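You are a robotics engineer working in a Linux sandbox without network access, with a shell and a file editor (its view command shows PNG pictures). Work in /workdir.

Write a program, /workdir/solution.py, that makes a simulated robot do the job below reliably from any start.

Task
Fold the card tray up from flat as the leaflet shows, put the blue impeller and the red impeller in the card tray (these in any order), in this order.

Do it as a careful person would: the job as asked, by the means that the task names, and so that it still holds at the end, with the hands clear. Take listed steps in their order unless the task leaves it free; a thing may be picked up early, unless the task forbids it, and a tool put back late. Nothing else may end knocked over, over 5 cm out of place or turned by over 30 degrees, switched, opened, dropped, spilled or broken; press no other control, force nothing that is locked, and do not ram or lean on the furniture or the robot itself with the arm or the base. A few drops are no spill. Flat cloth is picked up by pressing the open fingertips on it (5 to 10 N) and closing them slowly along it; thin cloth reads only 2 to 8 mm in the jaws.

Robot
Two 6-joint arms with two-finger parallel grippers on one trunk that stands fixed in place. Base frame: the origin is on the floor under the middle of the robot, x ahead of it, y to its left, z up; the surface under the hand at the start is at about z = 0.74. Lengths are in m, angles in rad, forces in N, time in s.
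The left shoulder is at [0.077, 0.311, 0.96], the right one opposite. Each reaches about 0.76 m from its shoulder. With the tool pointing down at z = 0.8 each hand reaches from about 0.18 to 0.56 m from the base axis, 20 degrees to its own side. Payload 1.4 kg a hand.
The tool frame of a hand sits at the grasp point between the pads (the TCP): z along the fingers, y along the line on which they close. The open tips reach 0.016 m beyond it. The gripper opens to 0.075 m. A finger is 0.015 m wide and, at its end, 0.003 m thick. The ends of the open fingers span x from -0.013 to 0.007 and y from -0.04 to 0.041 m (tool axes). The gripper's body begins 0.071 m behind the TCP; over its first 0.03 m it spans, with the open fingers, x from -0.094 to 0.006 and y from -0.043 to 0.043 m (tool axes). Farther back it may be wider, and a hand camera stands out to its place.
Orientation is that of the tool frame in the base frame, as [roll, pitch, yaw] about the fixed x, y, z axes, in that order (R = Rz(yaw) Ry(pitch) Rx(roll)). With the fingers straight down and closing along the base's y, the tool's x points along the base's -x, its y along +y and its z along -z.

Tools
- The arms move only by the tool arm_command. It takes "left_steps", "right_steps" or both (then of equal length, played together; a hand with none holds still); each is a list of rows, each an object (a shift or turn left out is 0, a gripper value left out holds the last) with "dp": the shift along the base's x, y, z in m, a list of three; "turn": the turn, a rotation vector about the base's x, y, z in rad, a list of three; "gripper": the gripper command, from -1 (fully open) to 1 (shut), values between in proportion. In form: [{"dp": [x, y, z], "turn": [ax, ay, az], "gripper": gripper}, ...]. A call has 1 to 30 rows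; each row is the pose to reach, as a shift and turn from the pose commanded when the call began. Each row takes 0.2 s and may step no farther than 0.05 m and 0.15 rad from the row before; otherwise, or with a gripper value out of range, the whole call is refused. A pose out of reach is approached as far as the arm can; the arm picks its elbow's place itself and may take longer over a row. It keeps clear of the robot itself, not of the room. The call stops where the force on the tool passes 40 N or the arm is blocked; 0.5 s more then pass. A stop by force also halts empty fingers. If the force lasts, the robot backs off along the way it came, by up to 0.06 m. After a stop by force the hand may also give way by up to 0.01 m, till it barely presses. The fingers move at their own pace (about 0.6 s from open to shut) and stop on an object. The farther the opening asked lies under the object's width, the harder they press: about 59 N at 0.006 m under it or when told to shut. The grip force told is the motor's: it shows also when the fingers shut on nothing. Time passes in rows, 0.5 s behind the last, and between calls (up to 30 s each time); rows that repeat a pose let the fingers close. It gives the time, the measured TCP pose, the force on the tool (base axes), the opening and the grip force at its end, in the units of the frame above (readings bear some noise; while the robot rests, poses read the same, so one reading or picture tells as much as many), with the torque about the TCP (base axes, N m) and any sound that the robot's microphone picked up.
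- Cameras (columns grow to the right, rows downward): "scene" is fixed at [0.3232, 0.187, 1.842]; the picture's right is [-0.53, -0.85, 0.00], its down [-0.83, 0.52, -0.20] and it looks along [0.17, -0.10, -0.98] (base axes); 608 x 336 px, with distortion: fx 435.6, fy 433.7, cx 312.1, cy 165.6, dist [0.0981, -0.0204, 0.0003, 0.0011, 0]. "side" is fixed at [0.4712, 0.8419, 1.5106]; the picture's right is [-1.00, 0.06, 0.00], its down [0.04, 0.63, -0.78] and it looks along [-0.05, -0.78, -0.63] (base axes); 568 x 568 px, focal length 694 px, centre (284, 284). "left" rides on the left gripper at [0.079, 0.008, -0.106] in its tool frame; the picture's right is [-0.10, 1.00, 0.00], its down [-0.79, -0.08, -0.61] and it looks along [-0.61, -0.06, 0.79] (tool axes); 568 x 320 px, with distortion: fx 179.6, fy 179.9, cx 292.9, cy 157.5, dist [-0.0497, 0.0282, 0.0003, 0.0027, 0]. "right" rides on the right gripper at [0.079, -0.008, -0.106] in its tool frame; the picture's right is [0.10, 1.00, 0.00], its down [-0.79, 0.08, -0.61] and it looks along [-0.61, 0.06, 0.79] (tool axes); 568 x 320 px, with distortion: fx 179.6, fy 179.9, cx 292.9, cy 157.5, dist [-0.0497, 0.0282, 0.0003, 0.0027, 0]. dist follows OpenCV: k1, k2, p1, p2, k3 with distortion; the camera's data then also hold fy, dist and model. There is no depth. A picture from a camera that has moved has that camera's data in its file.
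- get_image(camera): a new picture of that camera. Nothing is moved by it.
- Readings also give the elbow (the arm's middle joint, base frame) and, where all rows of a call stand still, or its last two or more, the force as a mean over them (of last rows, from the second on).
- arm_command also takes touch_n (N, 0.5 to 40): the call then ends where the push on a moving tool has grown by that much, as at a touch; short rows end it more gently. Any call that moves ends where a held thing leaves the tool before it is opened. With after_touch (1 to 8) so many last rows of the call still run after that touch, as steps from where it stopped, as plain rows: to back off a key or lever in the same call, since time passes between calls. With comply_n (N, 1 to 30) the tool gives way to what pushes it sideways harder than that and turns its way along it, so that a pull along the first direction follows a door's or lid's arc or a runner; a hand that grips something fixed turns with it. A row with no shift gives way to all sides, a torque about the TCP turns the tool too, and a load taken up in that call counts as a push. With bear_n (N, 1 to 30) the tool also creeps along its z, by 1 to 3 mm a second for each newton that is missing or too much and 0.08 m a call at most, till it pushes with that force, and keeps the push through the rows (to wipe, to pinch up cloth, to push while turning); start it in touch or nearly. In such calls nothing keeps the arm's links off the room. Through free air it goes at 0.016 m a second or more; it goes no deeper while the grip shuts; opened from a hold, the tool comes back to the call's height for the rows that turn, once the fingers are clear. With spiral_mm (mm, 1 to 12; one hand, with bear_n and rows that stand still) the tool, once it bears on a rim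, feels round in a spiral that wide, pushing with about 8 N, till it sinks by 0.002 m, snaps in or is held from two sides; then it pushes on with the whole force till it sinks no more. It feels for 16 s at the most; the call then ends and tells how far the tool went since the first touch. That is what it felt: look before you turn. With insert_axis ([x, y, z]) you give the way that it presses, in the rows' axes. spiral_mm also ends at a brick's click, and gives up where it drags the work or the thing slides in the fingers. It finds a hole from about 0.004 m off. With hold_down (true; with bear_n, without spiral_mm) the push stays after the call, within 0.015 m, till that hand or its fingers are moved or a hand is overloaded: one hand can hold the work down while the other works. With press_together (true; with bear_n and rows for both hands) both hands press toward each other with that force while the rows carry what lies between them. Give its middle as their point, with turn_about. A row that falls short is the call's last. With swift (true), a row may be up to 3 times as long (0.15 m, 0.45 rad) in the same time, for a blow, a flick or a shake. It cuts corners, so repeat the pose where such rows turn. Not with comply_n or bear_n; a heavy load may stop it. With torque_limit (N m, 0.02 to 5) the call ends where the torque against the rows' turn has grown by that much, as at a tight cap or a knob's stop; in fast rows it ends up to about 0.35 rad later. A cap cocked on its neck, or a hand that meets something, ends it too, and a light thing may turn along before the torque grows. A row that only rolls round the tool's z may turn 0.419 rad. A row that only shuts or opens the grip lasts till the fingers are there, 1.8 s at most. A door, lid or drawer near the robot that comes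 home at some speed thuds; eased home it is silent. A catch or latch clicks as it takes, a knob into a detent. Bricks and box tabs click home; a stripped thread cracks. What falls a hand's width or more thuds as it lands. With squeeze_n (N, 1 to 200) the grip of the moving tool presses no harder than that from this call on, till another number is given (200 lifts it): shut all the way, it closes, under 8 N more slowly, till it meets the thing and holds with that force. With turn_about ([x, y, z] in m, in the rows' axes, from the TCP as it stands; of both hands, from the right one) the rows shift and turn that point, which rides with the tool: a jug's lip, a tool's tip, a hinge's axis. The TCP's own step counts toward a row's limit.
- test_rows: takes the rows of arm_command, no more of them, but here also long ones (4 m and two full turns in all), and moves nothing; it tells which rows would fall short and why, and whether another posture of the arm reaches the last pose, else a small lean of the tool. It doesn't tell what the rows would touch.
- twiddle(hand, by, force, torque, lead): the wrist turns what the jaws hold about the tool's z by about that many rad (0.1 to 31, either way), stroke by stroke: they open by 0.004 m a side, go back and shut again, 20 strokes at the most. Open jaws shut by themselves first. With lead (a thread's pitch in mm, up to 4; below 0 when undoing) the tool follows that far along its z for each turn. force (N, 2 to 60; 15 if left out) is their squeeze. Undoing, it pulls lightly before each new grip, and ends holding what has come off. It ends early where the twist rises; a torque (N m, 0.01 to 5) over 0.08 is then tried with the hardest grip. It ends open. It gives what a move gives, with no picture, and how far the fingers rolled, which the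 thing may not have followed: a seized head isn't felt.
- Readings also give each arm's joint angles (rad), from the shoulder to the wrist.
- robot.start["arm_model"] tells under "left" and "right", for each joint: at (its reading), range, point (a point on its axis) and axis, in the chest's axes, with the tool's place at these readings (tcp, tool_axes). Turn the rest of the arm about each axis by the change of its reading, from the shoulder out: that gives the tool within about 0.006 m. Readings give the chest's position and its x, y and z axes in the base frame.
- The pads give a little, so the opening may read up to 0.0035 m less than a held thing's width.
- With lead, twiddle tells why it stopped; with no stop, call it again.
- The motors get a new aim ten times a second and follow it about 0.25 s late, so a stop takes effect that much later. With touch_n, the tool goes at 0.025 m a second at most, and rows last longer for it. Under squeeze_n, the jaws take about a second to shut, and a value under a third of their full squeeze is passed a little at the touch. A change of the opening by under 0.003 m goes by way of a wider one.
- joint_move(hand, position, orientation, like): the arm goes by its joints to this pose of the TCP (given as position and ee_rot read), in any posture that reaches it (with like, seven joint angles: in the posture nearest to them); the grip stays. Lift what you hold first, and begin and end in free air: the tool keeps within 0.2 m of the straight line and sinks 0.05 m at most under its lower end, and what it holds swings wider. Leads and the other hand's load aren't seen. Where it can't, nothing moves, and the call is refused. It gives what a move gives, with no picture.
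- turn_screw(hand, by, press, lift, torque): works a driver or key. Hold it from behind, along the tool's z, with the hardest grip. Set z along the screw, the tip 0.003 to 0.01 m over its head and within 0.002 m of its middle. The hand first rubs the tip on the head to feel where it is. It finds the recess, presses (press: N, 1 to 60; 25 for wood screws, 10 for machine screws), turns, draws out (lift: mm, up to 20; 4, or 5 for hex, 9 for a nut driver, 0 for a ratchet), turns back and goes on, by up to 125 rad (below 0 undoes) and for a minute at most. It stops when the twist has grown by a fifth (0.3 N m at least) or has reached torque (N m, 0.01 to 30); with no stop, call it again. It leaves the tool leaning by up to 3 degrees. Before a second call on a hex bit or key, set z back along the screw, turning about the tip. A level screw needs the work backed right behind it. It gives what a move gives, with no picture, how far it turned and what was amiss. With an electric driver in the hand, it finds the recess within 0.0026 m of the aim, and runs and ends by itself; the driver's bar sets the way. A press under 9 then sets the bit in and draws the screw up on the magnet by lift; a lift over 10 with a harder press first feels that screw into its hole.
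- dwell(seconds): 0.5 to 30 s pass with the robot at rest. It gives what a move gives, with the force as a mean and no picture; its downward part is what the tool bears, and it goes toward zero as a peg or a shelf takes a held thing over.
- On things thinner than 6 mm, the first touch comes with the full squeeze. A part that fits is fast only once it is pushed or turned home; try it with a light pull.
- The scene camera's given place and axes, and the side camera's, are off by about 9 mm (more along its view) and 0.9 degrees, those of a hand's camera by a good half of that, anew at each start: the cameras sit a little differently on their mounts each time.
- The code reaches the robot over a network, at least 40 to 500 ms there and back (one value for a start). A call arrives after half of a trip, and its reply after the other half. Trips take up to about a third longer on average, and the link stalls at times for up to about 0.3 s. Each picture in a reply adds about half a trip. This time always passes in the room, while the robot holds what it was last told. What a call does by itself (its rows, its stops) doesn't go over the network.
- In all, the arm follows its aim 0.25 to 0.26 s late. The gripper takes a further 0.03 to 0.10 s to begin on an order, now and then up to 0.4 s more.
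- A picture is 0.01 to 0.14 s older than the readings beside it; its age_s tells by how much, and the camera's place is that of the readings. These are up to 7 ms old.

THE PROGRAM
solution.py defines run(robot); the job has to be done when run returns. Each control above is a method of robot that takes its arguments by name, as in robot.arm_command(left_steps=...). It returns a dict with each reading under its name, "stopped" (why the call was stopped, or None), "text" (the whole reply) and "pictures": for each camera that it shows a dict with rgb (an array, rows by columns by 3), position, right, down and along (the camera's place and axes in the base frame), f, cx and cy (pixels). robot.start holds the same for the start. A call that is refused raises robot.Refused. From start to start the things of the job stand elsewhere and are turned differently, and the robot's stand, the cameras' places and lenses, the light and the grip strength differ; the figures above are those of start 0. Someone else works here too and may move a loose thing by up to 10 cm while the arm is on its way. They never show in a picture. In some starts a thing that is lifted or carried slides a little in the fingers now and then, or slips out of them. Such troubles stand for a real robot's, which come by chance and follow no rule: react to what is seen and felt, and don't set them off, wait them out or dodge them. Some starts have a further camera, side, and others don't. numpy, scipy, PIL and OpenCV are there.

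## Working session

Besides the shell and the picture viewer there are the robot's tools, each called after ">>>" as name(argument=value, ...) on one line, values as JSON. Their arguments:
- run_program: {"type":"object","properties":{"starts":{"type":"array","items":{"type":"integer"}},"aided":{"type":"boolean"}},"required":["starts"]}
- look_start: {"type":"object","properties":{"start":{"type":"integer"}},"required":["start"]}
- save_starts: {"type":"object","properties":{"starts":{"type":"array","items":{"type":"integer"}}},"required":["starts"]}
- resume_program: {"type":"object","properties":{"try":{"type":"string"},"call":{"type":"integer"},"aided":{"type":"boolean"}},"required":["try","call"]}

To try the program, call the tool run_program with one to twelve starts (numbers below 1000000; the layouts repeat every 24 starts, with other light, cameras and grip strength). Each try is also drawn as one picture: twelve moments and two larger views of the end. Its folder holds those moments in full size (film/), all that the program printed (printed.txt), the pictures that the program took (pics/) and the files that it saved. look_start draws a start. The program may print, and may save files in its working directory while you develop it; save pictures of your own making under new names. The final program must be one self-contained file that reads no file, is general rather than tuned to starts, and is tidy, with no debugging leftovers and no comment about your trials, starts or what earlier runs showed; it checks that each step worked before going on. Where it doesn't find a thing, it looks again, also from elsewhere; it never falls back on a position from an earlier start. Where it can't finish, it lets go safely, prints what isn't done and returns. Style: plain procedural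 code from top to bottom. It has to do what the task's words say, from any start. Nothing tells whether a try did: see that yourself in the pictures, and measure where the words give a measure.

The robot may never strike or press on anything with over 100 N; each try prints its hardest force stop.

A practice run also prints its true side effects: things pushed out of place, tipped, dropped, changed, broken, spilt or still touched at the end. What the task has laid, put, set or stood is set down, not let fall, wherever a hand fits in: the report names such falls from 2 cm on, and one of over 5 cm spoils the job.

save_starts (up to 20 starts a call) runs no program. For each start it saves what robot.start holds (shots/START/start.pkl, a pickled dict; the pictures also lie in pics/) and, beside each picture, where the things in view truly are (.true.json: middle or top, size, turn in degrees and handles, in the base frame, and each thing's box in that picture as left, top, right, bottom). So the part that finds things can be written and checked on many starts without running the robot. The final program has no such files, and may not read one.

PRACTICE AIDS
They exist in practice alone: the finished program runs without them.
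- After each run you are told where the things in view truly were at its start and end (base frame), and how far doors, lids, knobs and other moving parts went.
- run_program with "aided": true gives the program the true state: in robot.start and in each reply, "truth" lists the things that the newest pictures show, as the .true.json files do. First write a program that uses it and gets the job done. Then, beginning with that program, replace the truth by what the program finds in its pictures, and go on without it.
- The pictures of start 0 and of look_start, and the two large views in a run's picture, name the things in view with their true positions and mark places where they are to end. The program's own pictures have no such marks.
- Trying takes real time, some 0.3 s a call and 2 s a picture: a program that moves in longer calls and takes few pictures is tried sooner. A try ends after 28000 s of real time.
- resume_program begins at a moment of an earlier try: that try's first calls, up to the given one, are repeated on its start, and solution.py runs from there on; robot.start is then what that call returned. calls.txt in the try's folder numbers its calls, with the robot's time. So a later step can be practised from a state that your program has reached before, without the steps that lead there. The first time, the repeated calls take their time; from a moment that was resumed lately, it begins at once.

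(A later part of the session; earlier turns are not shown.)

```bash
cd /workdir; cat src/c_map.py src/d_motion.py
```

```text
# ---------------------------------------------------------------- the table and what stands on it

CELL = 0.005
MAP_X, MAP_Y = np.arange(0.05, 1.05, CELL), np.arange(-0.75, 0.75, CELL)
MAP_POINTS = box_points(MAP_X, MAP_Y, [TABLE]).reshape(len(MAP_X), len(MAP_Y), 3)
LEAFLET_HALF_WIDTH, LEAFLET_DEPTH, LEAFLET_HEIGHT = 0.21, 0.193, 0.265
IMPELLER = ((0.0, 0.028), (0.008, 0.028), (0.027, 0.017), (0.028, 0.0055), (0.047, 0.0055))  # height, radius


def map_value(grid, points):
    i = np.clip(((points[..., 0] - MAP_X[0]) / CELL + 0.5).astype(int), 0, len(MAP_X) - 1)
    j = np.clip(((points[..., 1] - MAP_Y[0]) / CELL + 0.5).astype(int), 0, len(MAP_Y) - 1)
    return grid[i, j]


def depth_in(mask):
    return cv2.distanceTransform(mask.astype(np.uint8), cv2.DIST_L2, 5) * CELL


def table_colour(view, tray):
    """Logarithmic colour of the table around the card."""
    index, flat, out, bare = contour(view, tray)
    pixels = project(view, (rim_points(tray, flat, RIM_PANEL[index]) + 0.015 * out)[bare])
    pixels = pixels[sample(view['free'], pixels) > 0.99]
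    return np.array([np.median(sample(view['log'][..., c], pixels)) for c in range(3)])


def find_leaflet(view, tray):
    """The middle of the leaflet's front foot and the way it faces: a bright, leaning sheet on the grey table."""
    white = np.clip(view['log'].min(-1) - table_colour(view, tray).min(), 0, 0.3) * view['free']
    slope = np.array([-LEAFLET_DEPTH / 2, 0, LEAFLET_HEIGHT]) / np.hypot(LEAFLET_DEPTH / 2, LEAFLET_HEIGHT)
    ts, ups = np.linspace(-0.2, 0.2, 17)[:, None] * [0, 1, 0], np.linspace(0.015, 0.15, 6)[:, None] * slope
    edge = np.array([0, LEAFLET_HALF_WIDTH, 0])
    inner = np.r_[ts + 0.009 * slope, ups + 0.955 * edge, ups - 0.955 * edge]
    outer = np.r_[ts + [0.009, 0, 0], ups + 1.05 * edge, ups - 1.05 * edge]
    places = box_points(np.arange(0.35, 0.95, 0.008), np.arange(-0.5, 0.5, 0.008), [TABLE])
    best = (0, None)
    for yaw in np.radians(np.arange(100, 260, 3)):
        ahead = (tray[:2] - places[:, :2]) @ [np.cos(yaw), np.sin(yaw)]
        near = places[(ahead > 0.09) & (np.linalg.norm(places[:, :2] - tray[:2], axis=1) < 0.45)]
        pixels = [project(view, near[:, None] + points @ rot(2, yaw).T) for points in (inner, outer)]
        score = ((sample(white, pixels[0]) - sample(white, pixels[1])) * sample(view['free'], pixels[1])).mean(1)
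        if len(near) and score.max() > best[0]:
            best = (score.max(), np.r_[near[score.argmax(), :2], yaw])
    return best[1] if best[0] > 0.04 else None


def leaflet_distance(points):
    x, y, yaw = S['leaflet']
    local = (points - [x, y, TABLE]) @ rot(2, yaw)
    half = LEAFLET_DEPTH / 2
    slant = ((abs(local[..., 0] + half) - half) * LEAFLET_HEIGHT + local[..., 2] * half) / np.hypot(half, LEAFLET_HEIGHT)
    beyond = np.maximum(abs(local[..., 1]) - LEAFLET_HALF_WIDTH, local[..., 2] - LEAFLET_HEIGHT)
    return np.where((slant > 0) & (beyond > 0), np.hypot(slant, beyond), np.maximum(slant, beyond))


def colour_mask(view, colour):
    red, green, blue = np.moveaxis(view['log'], -1, 0)
    if colour == 'red':
        return (red - green > 0.55) & (red - green > 2.2 * (green - blue))
    return (blue - red > 0.3) & (blue - green > 0.12)


def impeller_mask(view, place):
    mask = np.zeros(view['rgb'].shape[:2], np.uint8)
    circle = rot(2, np.linspace(0, 2 * np.pi, 25))[:, :, 0]
    rings = [project(view, place + height * UP + radius * circle) for height, radius in IMPELLER]
    for pair in zip(rings, rings[1:]):
        corners = np.clip(np.concatenate(pair), -2000, 2000)
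        cv2.fillConvexPoly(mask, cv2.convexHull(np.round(corners * 16).astype(np.int32)), 1, shift=4)
    return mask > 0


def find_impeller(view, colour, near, within):
    """Where the impeller of that colour stands near a place, and how well its outline fits; None if unseen."""
    count, labels, stats, middles = cv2.connectedComponentsWithStats(colour_mask(view, colour).astype(np.uint8))
    free, best = view['free'] > 0.5, None
    for label in range(1, count):
        if stats[label, cv2.CC_STAT_AREA] < 30:
            continue
        ray = view['R'] @ np.r_[(middles[label] - view['c']) / view['f'], 1]
        place = view['p'] + ray * (TABLE + 0.015 - view['p'][2]) / min(ray[2], -0.05) - 0.015 * UP
        if np.linalg.norm(place[:2] - near[:2]) > within + 0.05:
            continue
        blob, match = (labels == label) & free, 0
        for _ in range(5):
            model = impeller_mask(view, place) & free
            if min(model.sum(), blob.sum()) < 20:
                break
            match = (model & blob).sum() / (model | blob).sum() * min(1, 1.6 * model.sum() / impeller_mask(view, place).sum())
            slope = (project(view, place + 0.001 * np.eye(3)[:2]) - project(view, place)).T / 0.001
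            miss = (np.argwhere(blob).mean(0) - np.argwhere(model).mean(0))[::-1]
            place = place + np.r_[np.linalg.lstsq(slope, miss, rcond=None)[0], 0]
        if match > 0.4 and np.linalg.norm(place[:2] - near[:2]) < within and (best is None or match > best[1]):
            best = (place, match)
    return best


def map_table(view, tray):
    """Chart how far each spot lies inside the table's edge, and how far from things that stand on the table."""
    pixels = project(view, MAP_POINTS)
    colour = np.stack([sample(view['log'][..., c], pixels) for c in range(3)], -1) - table_colour(view, tray)
    free, sheet = view['free'].copy(), box_points((0.015, -LEAFLET_DEPTH), (-0.225, 0.225), [0])
    sheet = np.r_[sheet, box_points([-LEAFLET_DEPTH / 2], (-0.235, 0.235), [LEAFLET_HEIGHT + 0.015])]
    paint_hull(free, view, sheet @ rot(2, S['leaflet'][2]).T + [*S['leaflet'][:2], TABLE])
    seen = sample(free, pixels) > 0.99
    card = np.isfinite(first_hit(tray, view['p'], MAP_POINTS.reshape(-1, 3))).reshape(seen.shape)
    contrast = np.median((colour[..., 0] - colour[..., 2])[card & seen])
    grey = seen & (np.ptp(colour, axis=-1) < 0.4 * contrast) & (colour[..., 1] > -0.55) & (colour[..., 1] < 0.3)
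    _, labels = cv2.connectedComponents(cv2.morphologyEx(grey.astype(np.uint8), cv2.MORPH_OPEN, np.ones((5, 5))))
    around = labels[(depth_in(~card) < 0.04) & (labels > 0)]
    top = np.isin(labels, np.flatnonzero(np.bincount(around) > 0.1 * len(around)))
    top &= np.linalg.norm(MAP_POINTS[..., :2] - tray[:2], axis=-1) < 0.6
    table = np.zeros(seen.shape, np.uint8)
    cv2.fillConvexPoly(table, cv2.convexHull(np.argwhere(top)[:, ::-1].astype(np.int32)), 1)
    S['inside'] = depth_in(table) - depth_in(1 - table)
    clutter = seen & ~grey & (S['inside'] > 0.015) & (depth_in(~card) > 0.012)
    for name in COLOURS:
        if name in S['impeller']:
            shadow = cv2.dilate(impeller_mask(view, S['impeller'][name]).astype(np.float32), np.ones((13, 13)))
            clutter &= sample(shadow, pixels) == 0
    S['clutter'] = depth_in(1 - cv2.morphologyEx(clutter.astype(np.uint8), cv2.MORPH_OPEN, np.ones((3, 3))))


# ---------------------------------------------------------------- moving

OPEN = 75.0  # mm


def pad(finger=0, gap=0):
    """The tip of one finger (1 or -1, along the tool's y), or the middle between both, in mm."""
    return np.array([-1, finger * gap / 2, 16])


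def key(point, R, gap, tip=pad(), force=(0, 0, 0), rows=1):
    """A way point: the tip is at the point (mm) and pushes with the force, the fingers are told to go to the gap."""
    return {'p': np.array(point) / 1000, 'R': R, 'gap': gap / 1000, 'tip': tip / 1000,
            'force': np.array(force, float), 'rows': rows}


def placed(frame, keys):
    """Way points given in a frame on the table (x, y, yaw), in the base frame."""
    R = rot(2, frame[2])
    return [{**k, 'p': R @ k['p'] + [frame[0], frame[1], TABLE], 'R': R @ k['R'], 'force': R @ k['force']} for k in keys]


def tool_place(k):
    return k['p'] - k['R'] @ k['tip']


def note(reply):
    S['reply'] = reply
    S['now'] = {hand: solve(hand, *read_pose(hand, reply))[0] for hand in HANDS}


def finger_gap(hand):
    return S['reply'][hand + '_finger_gap']


def start_afresh(hand):
    """Take the measured pose as the one that the hand aims at."""
    S['aim'][hand] = S['now'][hand]
    S['lead'][hand], S['strain'][hand], S['force'][hand] = np.zeros(6), np.zeros(6), np.zeros(3)


def send(hand, joints, gaps, **options):
    """Play rows of joint angles and finger gaps. Long steps are split; changes too fine for the fingers are left out."""
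    rows, held = [], S['gap'][hand]
    for q, gap in zip(joints, gaps):
        held = 0 if gap < 0.0035 else gap if abs(gap - held) > 0.0032 else held
        rows.append((q, held))
    while rows:
        p0, R0 = before = links(hand, S['sent'][hand])[6]
        steps, last = [], S['sent'][hand]
        while len(steps) < min(30, len(rows)):
            q, gap = rows[len(steps)]
            p, R = links(hand, q)[6]
            if np.linalg.norm(p - before[0]) > 0.047 or np.linalg.norm(turn_between(before[1], R)) > 0.142:
                rows.insert(len(steps), ((last + q) / 2, gap))
                continue
            steps.append({'dp': (p - p0).tolist(), 'turn': turn_between(R0, R).tolist(),
                          'gripper': float(np.clip(1 - 2000 * gap / OPEN, -1, 1))})
            before, last = (p, R), q
        note(S['robot'].arm_command(**{hand + '_steps': steps}, **options))
        stop, other = S['reply']['stopped'], OTHER[hand]
        S['sent'][hand], S['gap'][hand] = last, rows[len(steps) - 1][1]
        S['clicks'] += sum(line.count('click') for line in S['reply']['text'].split('\n') if line.startswith('heard'))
        if stop:
            kept, S['sent'], S['adrift'] = S['sent'][other], dict(S['now']), set(HANDS)
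            if 'held thing' not in stop or f'{hand} hand' not in stop:
                raise Trouble(stop)
            if S['force'][other].any():
                send(other, [kept], [S['gap'][other]])
            rows = rows[int(re.search(r'row (\d+)', stop).group(1)) - 1:]
        elif 'out of reach' in S['reply']['text']:
            S['adrift'].add(hand)
            raise Trouble(f'the {hand} hand fell short')
        else:
            rows = rows[len(steps):]


def anchor(hand):
    """Rows count from the last command, which is not known exactly after a stop: give that command outright."""
    if hand in S['adrift']:
        p, R = links(hand, S['sent'][hand])[6]
        note(S['robot'].joint_move(hand=hand, position=p.tolist(), orientation=Rotation.from_matrix(R).as_euler('xyz').tolist(),
                                   like=S['reply'][hand + '_joint angles']))
        S['adrift'].remove(hand)


def with_lead(hand, joints):
    """Add to each row the lead that overcomes the joints' friction."""
    led = []
    for q in joints:
        S['lead'][hand] = np.clip(S['lead'][hand] + np.clip(4 * (q - S['aim'][hand]), -0.014, 0.014), -STICTION, STICTION)
        S['aim'][hand] = q
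        led.append(q + S['lead'][hand])
    return np.array(led)


def play(hand, keys, step=0.014, **options):
    """Go through way points on straight lines. The arm is soft, so it pushes by being sent that much farther."""
    p, R = true_pose(hand, S['aim'][hand])
    strain, force = S['strain'][hand], S['force'][hand]
    joints, strains, gaps = [], [], []
    for k in keys:
        k = {**k, 'p': k['p'] + S['height error'][hand] * UP}
        start, spin = p + R @ k['tip'], turn_between(R, k['R'])
        count = max(k['rows'], np.linalg.norm(k['p'] - start) / step, np.linalg.norm(spin) / (0.09 if step < 0.02 else 0.13),
                    np.linalg.norm(k['force'] - force) / 7)
        share = np.linspace(0, 1, int(np.ceil(count)) + 1)[1:, None]
        turned = turn(share * spin) @ R
        joints += list(true_joints(hand, start + share * (k['p'] - start) - turned @ k['tip'], turned))
        end = jacobian(hand, joints[-1], k['tip']).T @ k['force'] * (1 / STIFFNESS + SAG)
        strains += list(strain + share * (end - strain))
        gaps += [k['gap']] * len(share)
        p, R, strain, force = tool_place(k), k['R'], end, k['force']
    S['strain'][hand], S['force'][hand] = strain, force
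    send(hand, with_lead(hand, joints) + strains, gaps, **options)


def wait(seconds):
    note(S['robot'].dwell(seconds=seconds))


def loaded_joints(hand):
    """The joint angles, allowing for the bending under the hand's load."""
    return S['now'][hand] - SAG * STIFFNESS * (S['sent'][hand] - S['lead'][hand] - S['now'][hand])


def tool_now(hand):
    return true_pose(hand, loaded_joints(hand))


def free_room(hand, p, R, gap):
    """How far tool poses keep from the arm's limits, the robot's body and the things that must stay (m)."""
    q, spare = solve(hand, p - S['error'][hand][6:9], R)
    q = q - S['error'][hand][:6]
    room = np.minimum(spare - 0.008, 0.15 * (np.minimum(q - LOW, HIGH - q).min(-1) - 0.08))
    middles, radii = hand_balls(p, R, gap)
    x, y, z = np.moveaxis(middles, -1, 0)
    clear = np.minimum(np.maximum(x - 0.185, z - 0.853), np.hypot(x - 0.06, abs(y) - 0.3) - 0.108)
    clear = np.minimum(clear, leaflet_distance(middles) - 0.015)
    clear = np.minimum(clear, np.maximum(map_value(S['clutter'], middles) - 0.01, z - TABLE - 0.07))
    return np.minimum(room, (clear - radii).min(-1))


def flight_room(hand, joints):
    """Like free_room, for poses in the air: above the tray and away from the other arm too."""
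    p, R = true_pose(hand, joints)
    middles, radii = hand_balls(p, R, OPEN / 1000)
    arm, thickness = arm_balls(OTHER[hand], S['now'][OTHER[hand]], finger_gap(OTHER[hand]))
    apart = (np.linalg.norm(middles[..., None, :] - arm, axis=-1) - thickness).min(-1) - 0.015
    above = middles[..., 2] - max(rim_points(S['tray'])[:, 2].max(), TABLE + 0.058) - 0.012
    return np.minimum(free_room(hand, p, R, OPEN / 1000), (np.minimum(apart, above) - radii).min(-1))


def flight(hand, stations):
    """Rows that lead through these joint angles at a brisk pace."""
    rows = [stations[0]]
    for a, b in zip(stations, stations[1:]):
        p, R = links(hand, np.linspace(a, b, 9))[6]
        count = 8 * max(np.linalg.norm(np.diff(p, axis=0), axis=1).max() / 0.042,
                        np.linalg.norm(turn_between(R[:-1], R[1:]), axis=1).max() / 0.128)
        rows += list(np.linspace(a, b, int(count) + 2)[1:])
    return np.array(rows)


def raised(hand, q, height, inward):
    """Joint angles with the tool that much higher, and nearer to the shoulder."""
    p, R = links(hand, q)[6]
    return np.clip(solve(hand, p + height * UP + inward * unit((SHOULDER[hand] - p) * [1, 1, 0]), R)[0], LOW + 0.1, HIGH - 0.1)


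def fly(hand, p, R, gap):
    """Take the hand through free air to a tool pose, by the first of several routes that is clear."""
    start, goal = S['aim'][hand], true_joints(hand, p, R)
    routes = [[]] + [[raised(hand, start, *way), raised(hand, goal, *way)]
                     for way in ((0.04, 0), (0.09, 0), (0.04, 0.05), (0.09, 0.1), (0.16, 0.05))]
    routes.append([raised(hand, start, 0.08, 0.03), solve(hand, *park_pose(hand))[0], raised(hand, goal, 0.08, 0.03)])
    best = (-np.inf, None)
    for route in routes:
        rows = flight(hand, [start] + route + [goal])
        room = flight_room(hand, rows)
        slack = room.min() - min(0, room[0], room[-1])
        if slack > best[0]:
            best = (slack, rows[1:])
        if slack > -0.002:
            break
    if best[0] < -0.012:
        raise Trouble(f'no clear way for the {hand} hand')
    S['strain'][hand], S['force'][hand] = np.zeros(6), np.zeros(3)
    send(hand, with_lead(hand, best[1]), [gap] * len(best[1]), squeeze_n=200)
    anchor(hand)


def park_pose(hand):
    side = np.sign(SHOULDER[hand][1])
    return np.array([0.22, side * 0.47, 1.0]), facing(side * 15, 5)


def park(hand):
    p, R = park_pose(hand)
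    if np.linalg.norm(true_pose(hand, S['now'][hand])[0] - p) > 0.04:
        fly(hand, p, R, OPEN / 1000)
```

```bash
cd /workdir; cat src/e_look.py src/f_paths.py
```

```text
# ---------------------------------------------------------------- looking

FINGER_TIPS = np.array([[0.0057, 0.0397, 0.016], [0.0057, -0.0397, 0.016]])
LOW_CORNER = FINGER_TIPS.mean(0)


def look(camera):
    return make_view(camera, S['robot'].get_image(camera=camera)['pictures'][camera])


def spread_of(place=0.0, yaw=0.0, creases=0.0, camera=(0.0, 0.0)):
    return np.r_[place, place, yaw, np.zeros(12) + creases, [camera[0]] * 3, [camera[1]] * 3]


def find_blank(view):
    """The flat card anywhere in reach, with its end 0 toward the left; None if it does not show."""
    tray = search_tray(view, np.zeros(15), np.arange(0.24, 0.72, 0.015), np.arange(-0.36, 0.36, 0.015),
                       np.radians(np.arange(0, 180, 6)))
    tray, _, _, quality = fit_outline([view], tray, spread_of(0.03, 0.2, camera=(0.004, 0.001)), (8, 6, 4, 3, 3))
    return tray if quality > 0.55 else None


def viewing_place(hand, target, R, distance):
    """Where the tool has to be for the hand's camera to see the target well."""
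    return target - apply(R, S['mount'][hand][0] + distance * np.array([-sind(24), 0, cosd(24)]))


def viewpoints(hand, target, count):
    """Tool poses from which the hand sees the target, as unlike each other as can be, in a short round."""
    heading = np.degrees(np.arctan2(*(target - SHOULDER[hand])[1::-1]))
    yaw, pitch, roll = box_points((-75, -40, 0, 40, 75), (-12, 8, 28), (-28, 0, 28)).T
    R = facing(heading + yaw, pitch, roll)
    p = viewing_place(hand, target, R, 0.29)
    q = solve(hand, p, R)[0]
    good = np.flatnonzero((flight_room(hand, q) > 0.008) & (free_room(hand, p, R, 0.075) > 0.008))
    if not len(good):
        return []
    apart = np.linalg.norm((q[:, None] - q) * [1, 1, 1, 1, 1, 0.6], axis=-1)
    chosen = [min(good, key=lambda i: abs(yaw[i]) + abs(pitch[i] - 10) + abs(roll[i]))]
    while len(chosen) < min(count, len(good)):
        chosen.append(good[apart[good][:, chosen].min(1).argmax()])
    order = min(itertools.permutations(chosen[1:]), key=lambda rest: apart[[chosen[0], *rest[:-1]], rest].sum() if rest else 0)
    return [(p[i], R[i]) for i in [chosen[0], *order]]


def sight_blank(hand, view):
    """The camera's pose as the flat card shows it, relative to the card; None if the card does not show well."""
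    tray, steps = S['tray'], np.arange(-0.06, 0.061, 0.008)
    seen = search_tray(view, tray, tray[0] + steps, tray[1] + steps, tray[2] + np.radians(np.arange(-9, 10, 3)))
    seen, change, information, quality = fit_outline([view], seen, spread_of(camera=(0.012, 0.05)), (16, 12, 9, 6, 4, 3, 3))
    if quality < 0.6:
        return None
    camera, back = shifted(view, change), rot(2, -seen[2])
    doubt = np.linalg.inv(information + np.eye(6)) * 0.3 + np.diag([0.0005**2] * 3 + [0.002**2] * 3)
    return {'hand': hand, 'q': view['q'], 'p': back @ (camera['p'] - [seen[0], seen[1], 0]), 'R': back @ camera['R'],
            'weight': np.linalg.cholesky(np.linalg.inv(doubt)).T}


def tips_in_picture(hand, view, error):
    place, axes = S['mount'][hand]
    return project({**view, 'p': place + error[9:12], 'R': turn(error[12:15]) @ axes}, FINGER_TIPS)


def sight_fingers(hand, views):
    """The pixels of the two open fingertips: the ends of what is dark in every picture."""
    light = np.max([view['rgb'].mean(-1) for view in views], 0).astype(np.float32)
    pixels = []
    for expected in tips_in_picture(hand, views[0], S['error'][hand]):
        spots = expected + box_points(np.arange(-16, 16, 0.25), np.arange(-16, 16, 0.25), [0])[:, :2]
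        values = sample(light, spots)
        dark, bright = np.percentile(values, (3, 60))
        spots = spots[values < (dark + bright) / 2]
        if dark > 0.6 * bright:
            return None
        pixels.append(spots[np.argsort(spots[:, 1], kind='stable')[:160]].mean(0))
    return views[0], np.array(pixels)


def touch_card(hand):
    """Press the shut fingertips on the card's floor in several postures; gives the joint angles at each touch."""
    way = unit((S['tray'] - np.r_[SHOULDER[hand], np.zeros(12)])[:2])
    frame, touches = np.r_[S['tray'][:2] - 0.03 * way, np.arctan2(way[1], way[0])], []
    for R in (facing(-55, 15), facing(0, 28), facing(55, 15)):
        above, near, down, pressed = placed(frame, [key((0, 0, height), R, 0, LOW_CORNER * 1000, (0, 0, -press), rows) for
                                                    height, press, rows in ((70, 0, 1), (14, 0, 1), (-2, 0, 4), (2, 7, 4))])
        if free_room(hand, np.array([tool_place(above), tool_place(down)]), np.array([down['R']] * 2), 0).min() > 0.005:
            fly(hand, tool_place(above), above['R'], 0)
            play(hand, [near, down, pressed], step=0.025)
            touches.append(loaded_joints(hand))
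            play(hand, [near, above], step=0.025)
    park(hand)
    return np.reshape(touches, (-1, 6))


def fit_arms(sights, fingers, touches, guess):
    """Find the arms' errors and the card's pose that explain all sights and touches."""
    def unpack(x):
        return dict(zip(HANDS, x[:32].reshape(2, 16) * ARM_ERROR)), guess + x[32:] * [0.015, 0.015, 0.03]

    def misfit(x):
        errors, (u, v, yaw) = unpack(x)
        parts = [x]
        for hand in {sight['hand'] for sight in sights}:
            q, p, R, weight = (np.array([s[name] for s in sights if s['hand'] == hand]) for name in ('q', 'p', 'R', 'weight'))
            camera = camera_pose(hand, q, errors[hand])
            miss = np.c_[camera[0] - p @ rot(2, yaw).T - [u, v, 0], turn_between(rot(2, yaw) @ R, camera[1])]
            parts.append(apply(weight, miss).ravel())
            if fingers.get(hand):
                view, pixels = fingers[hand]
                parts.append((tips_in_picture(hand, view, errors[hand]) - pixels).ravel() / 0.5)
            if hand in touches:
                p, R = true_pose(hand, touches[hand], errors[hand])
                parts.append(((p + R @ LOW_CORNER)[:, 2] - TABLE - 0.003) / 0.001)
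        return np.concatenate(parts)

    errors, S['tray'][:3] = unpack(least_squares(misfit, np.zeros(35), loss='soft_l1', f_scale=2, max_nfev=8).x)
    S['error'].update(errors)


def survey(view):
    """Chart the table, the leaflet and the impellers from a picture of the scene camera."""
    leaflet = find_leaflet(view, S['tray'])
    if leaflet is not None:
        S['leaflet'] = leaflet
    for colour in COLOURS:
        found = find_impeller(view, colour, S['tray'], 0.65)
        if found:
            S['impeller'][colour] = found[0]
    map_table(view, S['tray'])


def calibrate():
    """Learn the errors of both arms and of the fixed cameras by looking at the flat card from many sides."""
    for hand in HANDS:
        park(hand)
    after = None
    for _ in range(4):
        view = look('scene')
        before = find_blank(view)
        if before is None:
            wait(1)
            continue
        S['tray'] = before.copy()
        survey(view)
        sights, fingers = [], {}
        for hand in HANDS:
            views = []
            for p, R in viewpoints(hand, np.r_[S['tray'][:2], TABLE], 6):
                fly(hand, p, R, OPEN / 1000)
                views.append(look(hand))
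                sights += filter(None, [sight_blank(hand, views[-1])])
                if len(views) == 1:
                    fit_arms(sights, fingers, {}, before[:3])
            fingers[hand] = views and sight_fingers(hand, views)
            park(hand)
        view = look('scene')
        after = fit_outline([view], before, spread_of(0.03, 0.2, camera=(0.004, 0.001)), (6, 4, 3, 3))
        still = after[3] > 0.55 and abs(rim_points(after[0]) - rim_points(before)).max() < 0.005
        if still and all(sum(sight['hand'] == hand for sight in sights) >= 3 for hand in HANDS):
            views = {camera: view if camera == 'scene' else look(camera) for camera in S['fixed']}
            fit_arms(sights, fingers, {}, before[:3])
            fit_arms(sights, fingers, {hand: touch_card(hand) for hand in HANDS}, before[:3])
            for camera in views:
                align_camera(camera, views[camera])
            survey(shifted(view, S['error']['scene']))
            return
    raise Trouble('the flat card could not be measured')


def align_camera(camera, view):
    """Correct a fixed camera's pose so that it sees the card where the hands see it."""
    tray, steps = S['tray'], np.arange(-0.05, 0.051, 0.006)
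    seen = search_tray(view, tray, tray[0] + steps, tray[1] + steps, tray[2] + np.radians([-3, 0, 3]))
    first = np.r_[tray[:2] - seen[:2], np.zeros(4)]
    _, change, _, quality = fit_outline([shifted(view, first)], tray, spread_of(camera=(0.012, 0.016)), (8, 6, 4, 3, 3))
    if quality > 0.5:
        S['error'][camera] = first + change
    elif camera != 'scene':
        S['fixed'] = ['scene']


def locate(hand=None, changed=()):
    """Measure the tray and the impellers anew; changed names creases with the angles that they may have taken."""
    views = [look(camera) for camera in ([hand] if hand else []) + S['fixed']]
    S['tray'] = track_tray(views, changed)
    if hand:
        near, _, _, quality = fit_outline(views[:1], S['tray'], spread_of(0.002, 0.012), (4, 3, 3))
        if quality > 0.4:
            S['tray'] = near
    for colour in COLOURS:
        found = find_impeller(views[1 if hand else 0], colour, S['impeller'].get(colour, S['tray']), 0.65)
        if found and found[1] > 0.6:
            S['impeller'][colour] = found[0]


def track_tray(views, changed):
    tray, _, _, quality = fit_outline(views, S['tray'], spread_of(0.015, 0.08, 0.1))
    return tray


# ---------------------------------------------------------------- hand paths
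# Way points in the frame of one side of the tray: (n, t, height) in mm, angles in degrees.
# A stance tells which hand works on which side, heading along t (face 1), against it (-1) or
# toward the tray's middle (0), with its fingertips pitched so far ahead, and where along the side.

Stance = collections.namedtuple('Stance', 'hand side face pitch t')
GRIP_DEPTH = 26
EAR_ANGLE, END_ANGLE = 83, 88  # how upright a wall is held while its ear, or an end, is folded


def along(stance, roll=0):
    """The hand rolled toward the tray's middle. The finger numbered like the face is the inner one."""
    return rot(1, -np.radians(roll)) @ facing(90 * stance.face, stance.pitch)


def inward(pitch, lean=0):
    return rot(0, -np.radians(lean)) @ facing(180, pitch)


def hover(stance, n, gap=OPEN, height=110):
    return key((n, stance.t if stance.face else 0, height), along(stance) if stance.face else inward(stance.pitch), gap)


def nip_path(stance, angle):
    """Press both open fingers down, the outer one just beyond a panel's edge, and close them to nip the panel."""
    n, R = HALF_WIDTH + WALL_HEIGHT * cosd(angle) + 1.5 * sind(angle) + min(5 + angle / 4, 9), along(stance, -3)

    def at(height, apart, gap, press=0, share=1, rows=1):
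        point = [n, stance.t, height] + R[:, 1] * stance.face * apart * (1 - share)
        return key(point, R, gap, pad(stance.face, apart * (1 - 2 * share)), (0, 0, -press), rows)

    return [at(14 + angle, OPEN, OPEN), at(0, OPEN, OPEN, rows=2), at(0, OPEN, OPEN, 16, 0.4, 3)], [at(0, 70, 55, 16, 0.4, 3)]


def prise_path(stance, n, span, top):
    """Roll the hand about its inner finger, which pins the card at n, so that the outer one lifts the panel."""
    def at(height, roll, gap, force=(0, 0, 0), rows=1):
        return key((n, stance.t, height), along(stance, roll), gap, pad(stance.face, span), force, rows)

    lift = [at(3, roll, span - 12, (-3, 0, -16)) for roll in [1, *np.arange(5, top, 5), top, top, top]]
    return lift, [at(5, top * 2 / 3, OPEN, rows=2), at(40, 0, OPEN)]


def pinch_path(stance, angle):
    """Straddle a sloping wall and close on it. Gives those two paths and the depth of the grip."""
    face, lean = stance.face, np.interp(angle, (33, 46, 63, 90), (25, 12, 12, -15))
    R = along(stance, -lean)
    up, out = np.array([sind(lean), 0, cosd(lean)]), np.array([cosd(lean), 0, -sind(lean)])
    depth = min(GRIP_DEPTH, (WALL_HEIGHT * sind(angle) - 6.5) / cosd(lean))

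    def needed(a):
        return (depth * max(sind(90 - lean - a), 0) + 3) / cosd(90 - lean - a)

    def outer(a, apart, gap, away=0, above=0, force=(0, 0, 0), rows=1):
        edge = np.array([HALF_WIDTH + WALL_HEIGHT * cosd(a) + 1.5 * sind(a), stance.t, 1.5 + WALL_HEIGHT * sind(a) - 1.5 * cosd(a)])
        return key(edge + away * out + above * up, R, gap, pad(-face, apart) + depth * up @ R, force, rows)

    wide = min(72, needed(angle) + 26)
    straddle = [outer(angle, wide, wide, 9, depth + 15), outer(angle, wide, wide, 9), outer(angle, wide, wide, -2, rows=2)]
    close = [outer(angle, needed(angle) + 4, needed(angle) + 4, -2, rows=2)]
    close += [outer(a, needed(a), needed(a) - 3, force=(0, 0, -5)) for a in np.linspace(angle, 90 - lean, 7)[1:]]
    return straddle, close + [outer(90 - lean, 3, 0, force=(0, 0, -5), rows=2)], depth


def wall_key(stance, angle, depth=GRIP_DEPTH, gap=0, press=0, above=0, rows=1):
    """A wall held between the fingers at this angle; the tip is on its crease."""
    tip = pad() - (WALL_HEIGHT - depth) * along(stance)[2]
    return key((HALF_WIDTH, stance.t, 1.5 + above), along(stance, angle - 90), gap, tip, (0, 0, -press), rows)


def clamp_key(stance, n, angle=END_ANGLE, gap=0, press=0, above=0, rows=1):
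    """A side wall held from the end of the tray, so far from its middle; the stance's t tells which wall."""
    sign, up = np.sign(stance.t), WALL_HEIGHT - GRIP_DEPTH + above
    point = (n, sign * (HALF_WIDTH + up * cosd(angle)), 1.5 + up * sind(angle))
    return key(point, inward(stance.pitch, sign * (90 - angle)), gap, force=(0, 0, -press), rows=rows)


def ear_path(stance, wall, ear):
    """The inner finger swings an ear in while the fingers open round its wall; they then squeeze it toward that wall.

    Places are those of the inner finger: along the wall from the ear's crease, and inward from the wall."""
    sign = np.sign(stance.t)
    axes = np.array([[1, 0, 0], [0, -sign * sind(wall), cosd(wall)], [0, sign * cosd(wall), sind(wall)]]).T

    def at(x, y, gap, force=(0, 0), rows=1, height=22):
        return key([EAR_CREASE, sign * HALF_WIDTH, 1.5] + axes @ [x, y, height], inward(stance.pitch, sign * (90 - wall)),
                   gap, pad(sign, gap), axes[:, :2] @ force, rows)

    behind = -25 + 58 * sind(min(ear, 0))
    push = [at(37, behind, 0, height=80), at(37, behind, 0), at(37, -20, 0)]
    for x, y in ((37, -12), (37, -4), (36, 4), (35, 11), (33, 18), (30, 24), (25, 30), (18, 35), (9, 38), (0, 39)):
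        push.append(at(x, y, y + 24, 0.9 * unit(np.array([-y - 8, x - 8]))))
    squeeze = [at(-9, 40, 63, (-0.8, -0.3)), at(-18, 38, 50, (-0.8, -0.5), 2), at(-32, 30, 31.5, (-0.6, 0), 3),
               at(-44, 22.5, 24, (-0.5, 0), 2), at(-44, 22.5, 24, (-0.5, 0), 7)]
    leave = [at(-30, 38, 39.5, rows=2), at(-15, 47, 47, (0, 0.5), 2), at(-8, 54, 53, (0, 1), 2),
             at(-8, 68, 67, (0, 1), 2), at(-8, 66, OPEN, rows=2), at(-8, 66, OPEN, height=80)]
    return push, squeeze, leave


def flap_key(stance, n, height, finger, force=(0, 0), roll=-25, gap=50, rows=1):
    return key((n, stance.t, height), along(stance, roll), gap, pad(finger * stance.face, gap), (force[0], 0, force[1]), rows)


def tipped(k, pivot, lift):
    """A way point of the holding hand with the tray tipped about its edge at n = pivot, the far flap's edge so high."""
    R, edge = rot(1, lift / (pivot + FLAP_END)), np.array([pivot / 1000, 0, 0])
    return {**k, 'p': edge + R @ (k['p'] - edge), 'R': R @ k['R']}


def swing_key(stance, angle, radius, roll=-25, gap=50):
    """The outer finger bears on the end flap from below, so far from the flap's crease."""
    return flap_key(stance, OUTER_CREASE + radius * cosd(angle), 1.5 + radius * sind(angle), -1,
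                    (-1.2 * sind(angle) - 0.3, 1.2 * cosd(angle)), roll, gap)


def scoop_path(stance):
    """The outer finger goes under the end flap of the tipped tray; then it swings the flap up and lets it spring back."""
    under = [flap_key(stance, n, height, -1, roll=-35, gap=70) for n, height in ((240, 45), (232, 14), (192, 14))]
    swing = [swing_key(stance, angle, radius) for angle, radius in ((25, 95), (40, 94), (55, 92), (70, 92))]
    return under, swing + [flap_key(stance, 96, 92, -1, (-2, 0), rows=4), flap_key(stance, 150, 100, -1, (-0.5, 0)),
                           flap_key(stance, 195, 112, -1), flap_key(stance, 214, 112, 1)]


def roll_path(stance, curled):
    """Bring the end flap up, over the ears and down inside with the inner finger.

    A flap that is curled from an earlier attempt is raised by the outer finger instead."""
    if curled:
        up = [flap_key(stance, n, height, -1, roll=-35, gap=70) for n, height in ((185, 80), (172, 20), (142, 18))]
        up += [swing_key(stance, angle, 45, -35, 70) for angle in (40, 60, 80, 90)]
        return up + [flap_key(stance, 98, 46, -1, (-2.5, 0), roll, gap, 3) for roll, gap in ((-35, 55), (-18, 46), (-4, 44))]
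    return [flap_key(stance, 214, 112, 1), flap_key(stance, 210, 58, 1), flap_key(stance, 172, 66, 1, (-0.8, 0)),
            flap_key(stance, 135, 86, 1, (-1.6, 0.4)), flap_key(stance, 100, 93, 1, (-2, 0)),
            flap_key(stance, 78, 87, 1, (-3, -1.2)), flap_key(stance, 63, 71, 1, (-1.2, -2.8)),
            flap_key(stance, 58, 52, 1, (-1.2, -2), -14, rows=3), flap_key(stance, 60, 37, 1, (-2, -1.8), -5, 50, 3)]


def tuck_path(stance):
    """Pinch the rolled end twice over: leaning in, which lifts the tabs over the floor, then downward, into their slots."""
    def at(n, height, roll, gap, force=(0, 0), rows=3, shut=False):
        return {**flap_key(stance, n, height, 1, force, roll, gap, rows), 'gap': 0 if shut else gap / 1000}

    lean = [at(67, 27, 6, 48, (-1, -1)), at(75, 22, 15, 40), at(80, 22, 15, 30, rows=5)]
    lift = [at(86, 23, 10, 18, rows=5, shut=True), at(89.5, 24, 0, 9, rows=5, shut=True)]
    ease = [at(76, 24, -4, 24, rows=5), at(76, 18, -6, 22, (-1, -2), 4)]
    sink = [at(83, 15, -3, 15, (0, -3), 5), at(89.5, 15, 0, 9, (0, -3), 5, True)]
    return lean, lift, ease, sink, [at(79, 16, 0, 30), at(79, 85, 0, 30, rows=1)]


def seat_path(stance, press):
    """Press on the rolled end with the shut fingers, so that its tabs go into their slots."""
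    def at(height, force=0, rows=1):
        return key((94, stance.t, height), inward(stance.pitch), 0, force=(0, 0, -force), rows=rows)
    return [at(92), at(72), at(62, rows=3), at(62, press / 2, 3), at(62, press, 3), at(62, press, 2)], [at(64, rows=2), at(92)]


def stem_key(heading, pitch, height=0, gap=0, rows=1):
    """An impeller held by its stem, in a frame at its foot, so far above the table."""
    return key((0, 0, 39 + pitch / 25 + height), facing(heading, pitch), gap, pad() - [0, 0, 7], rows=rows)
```

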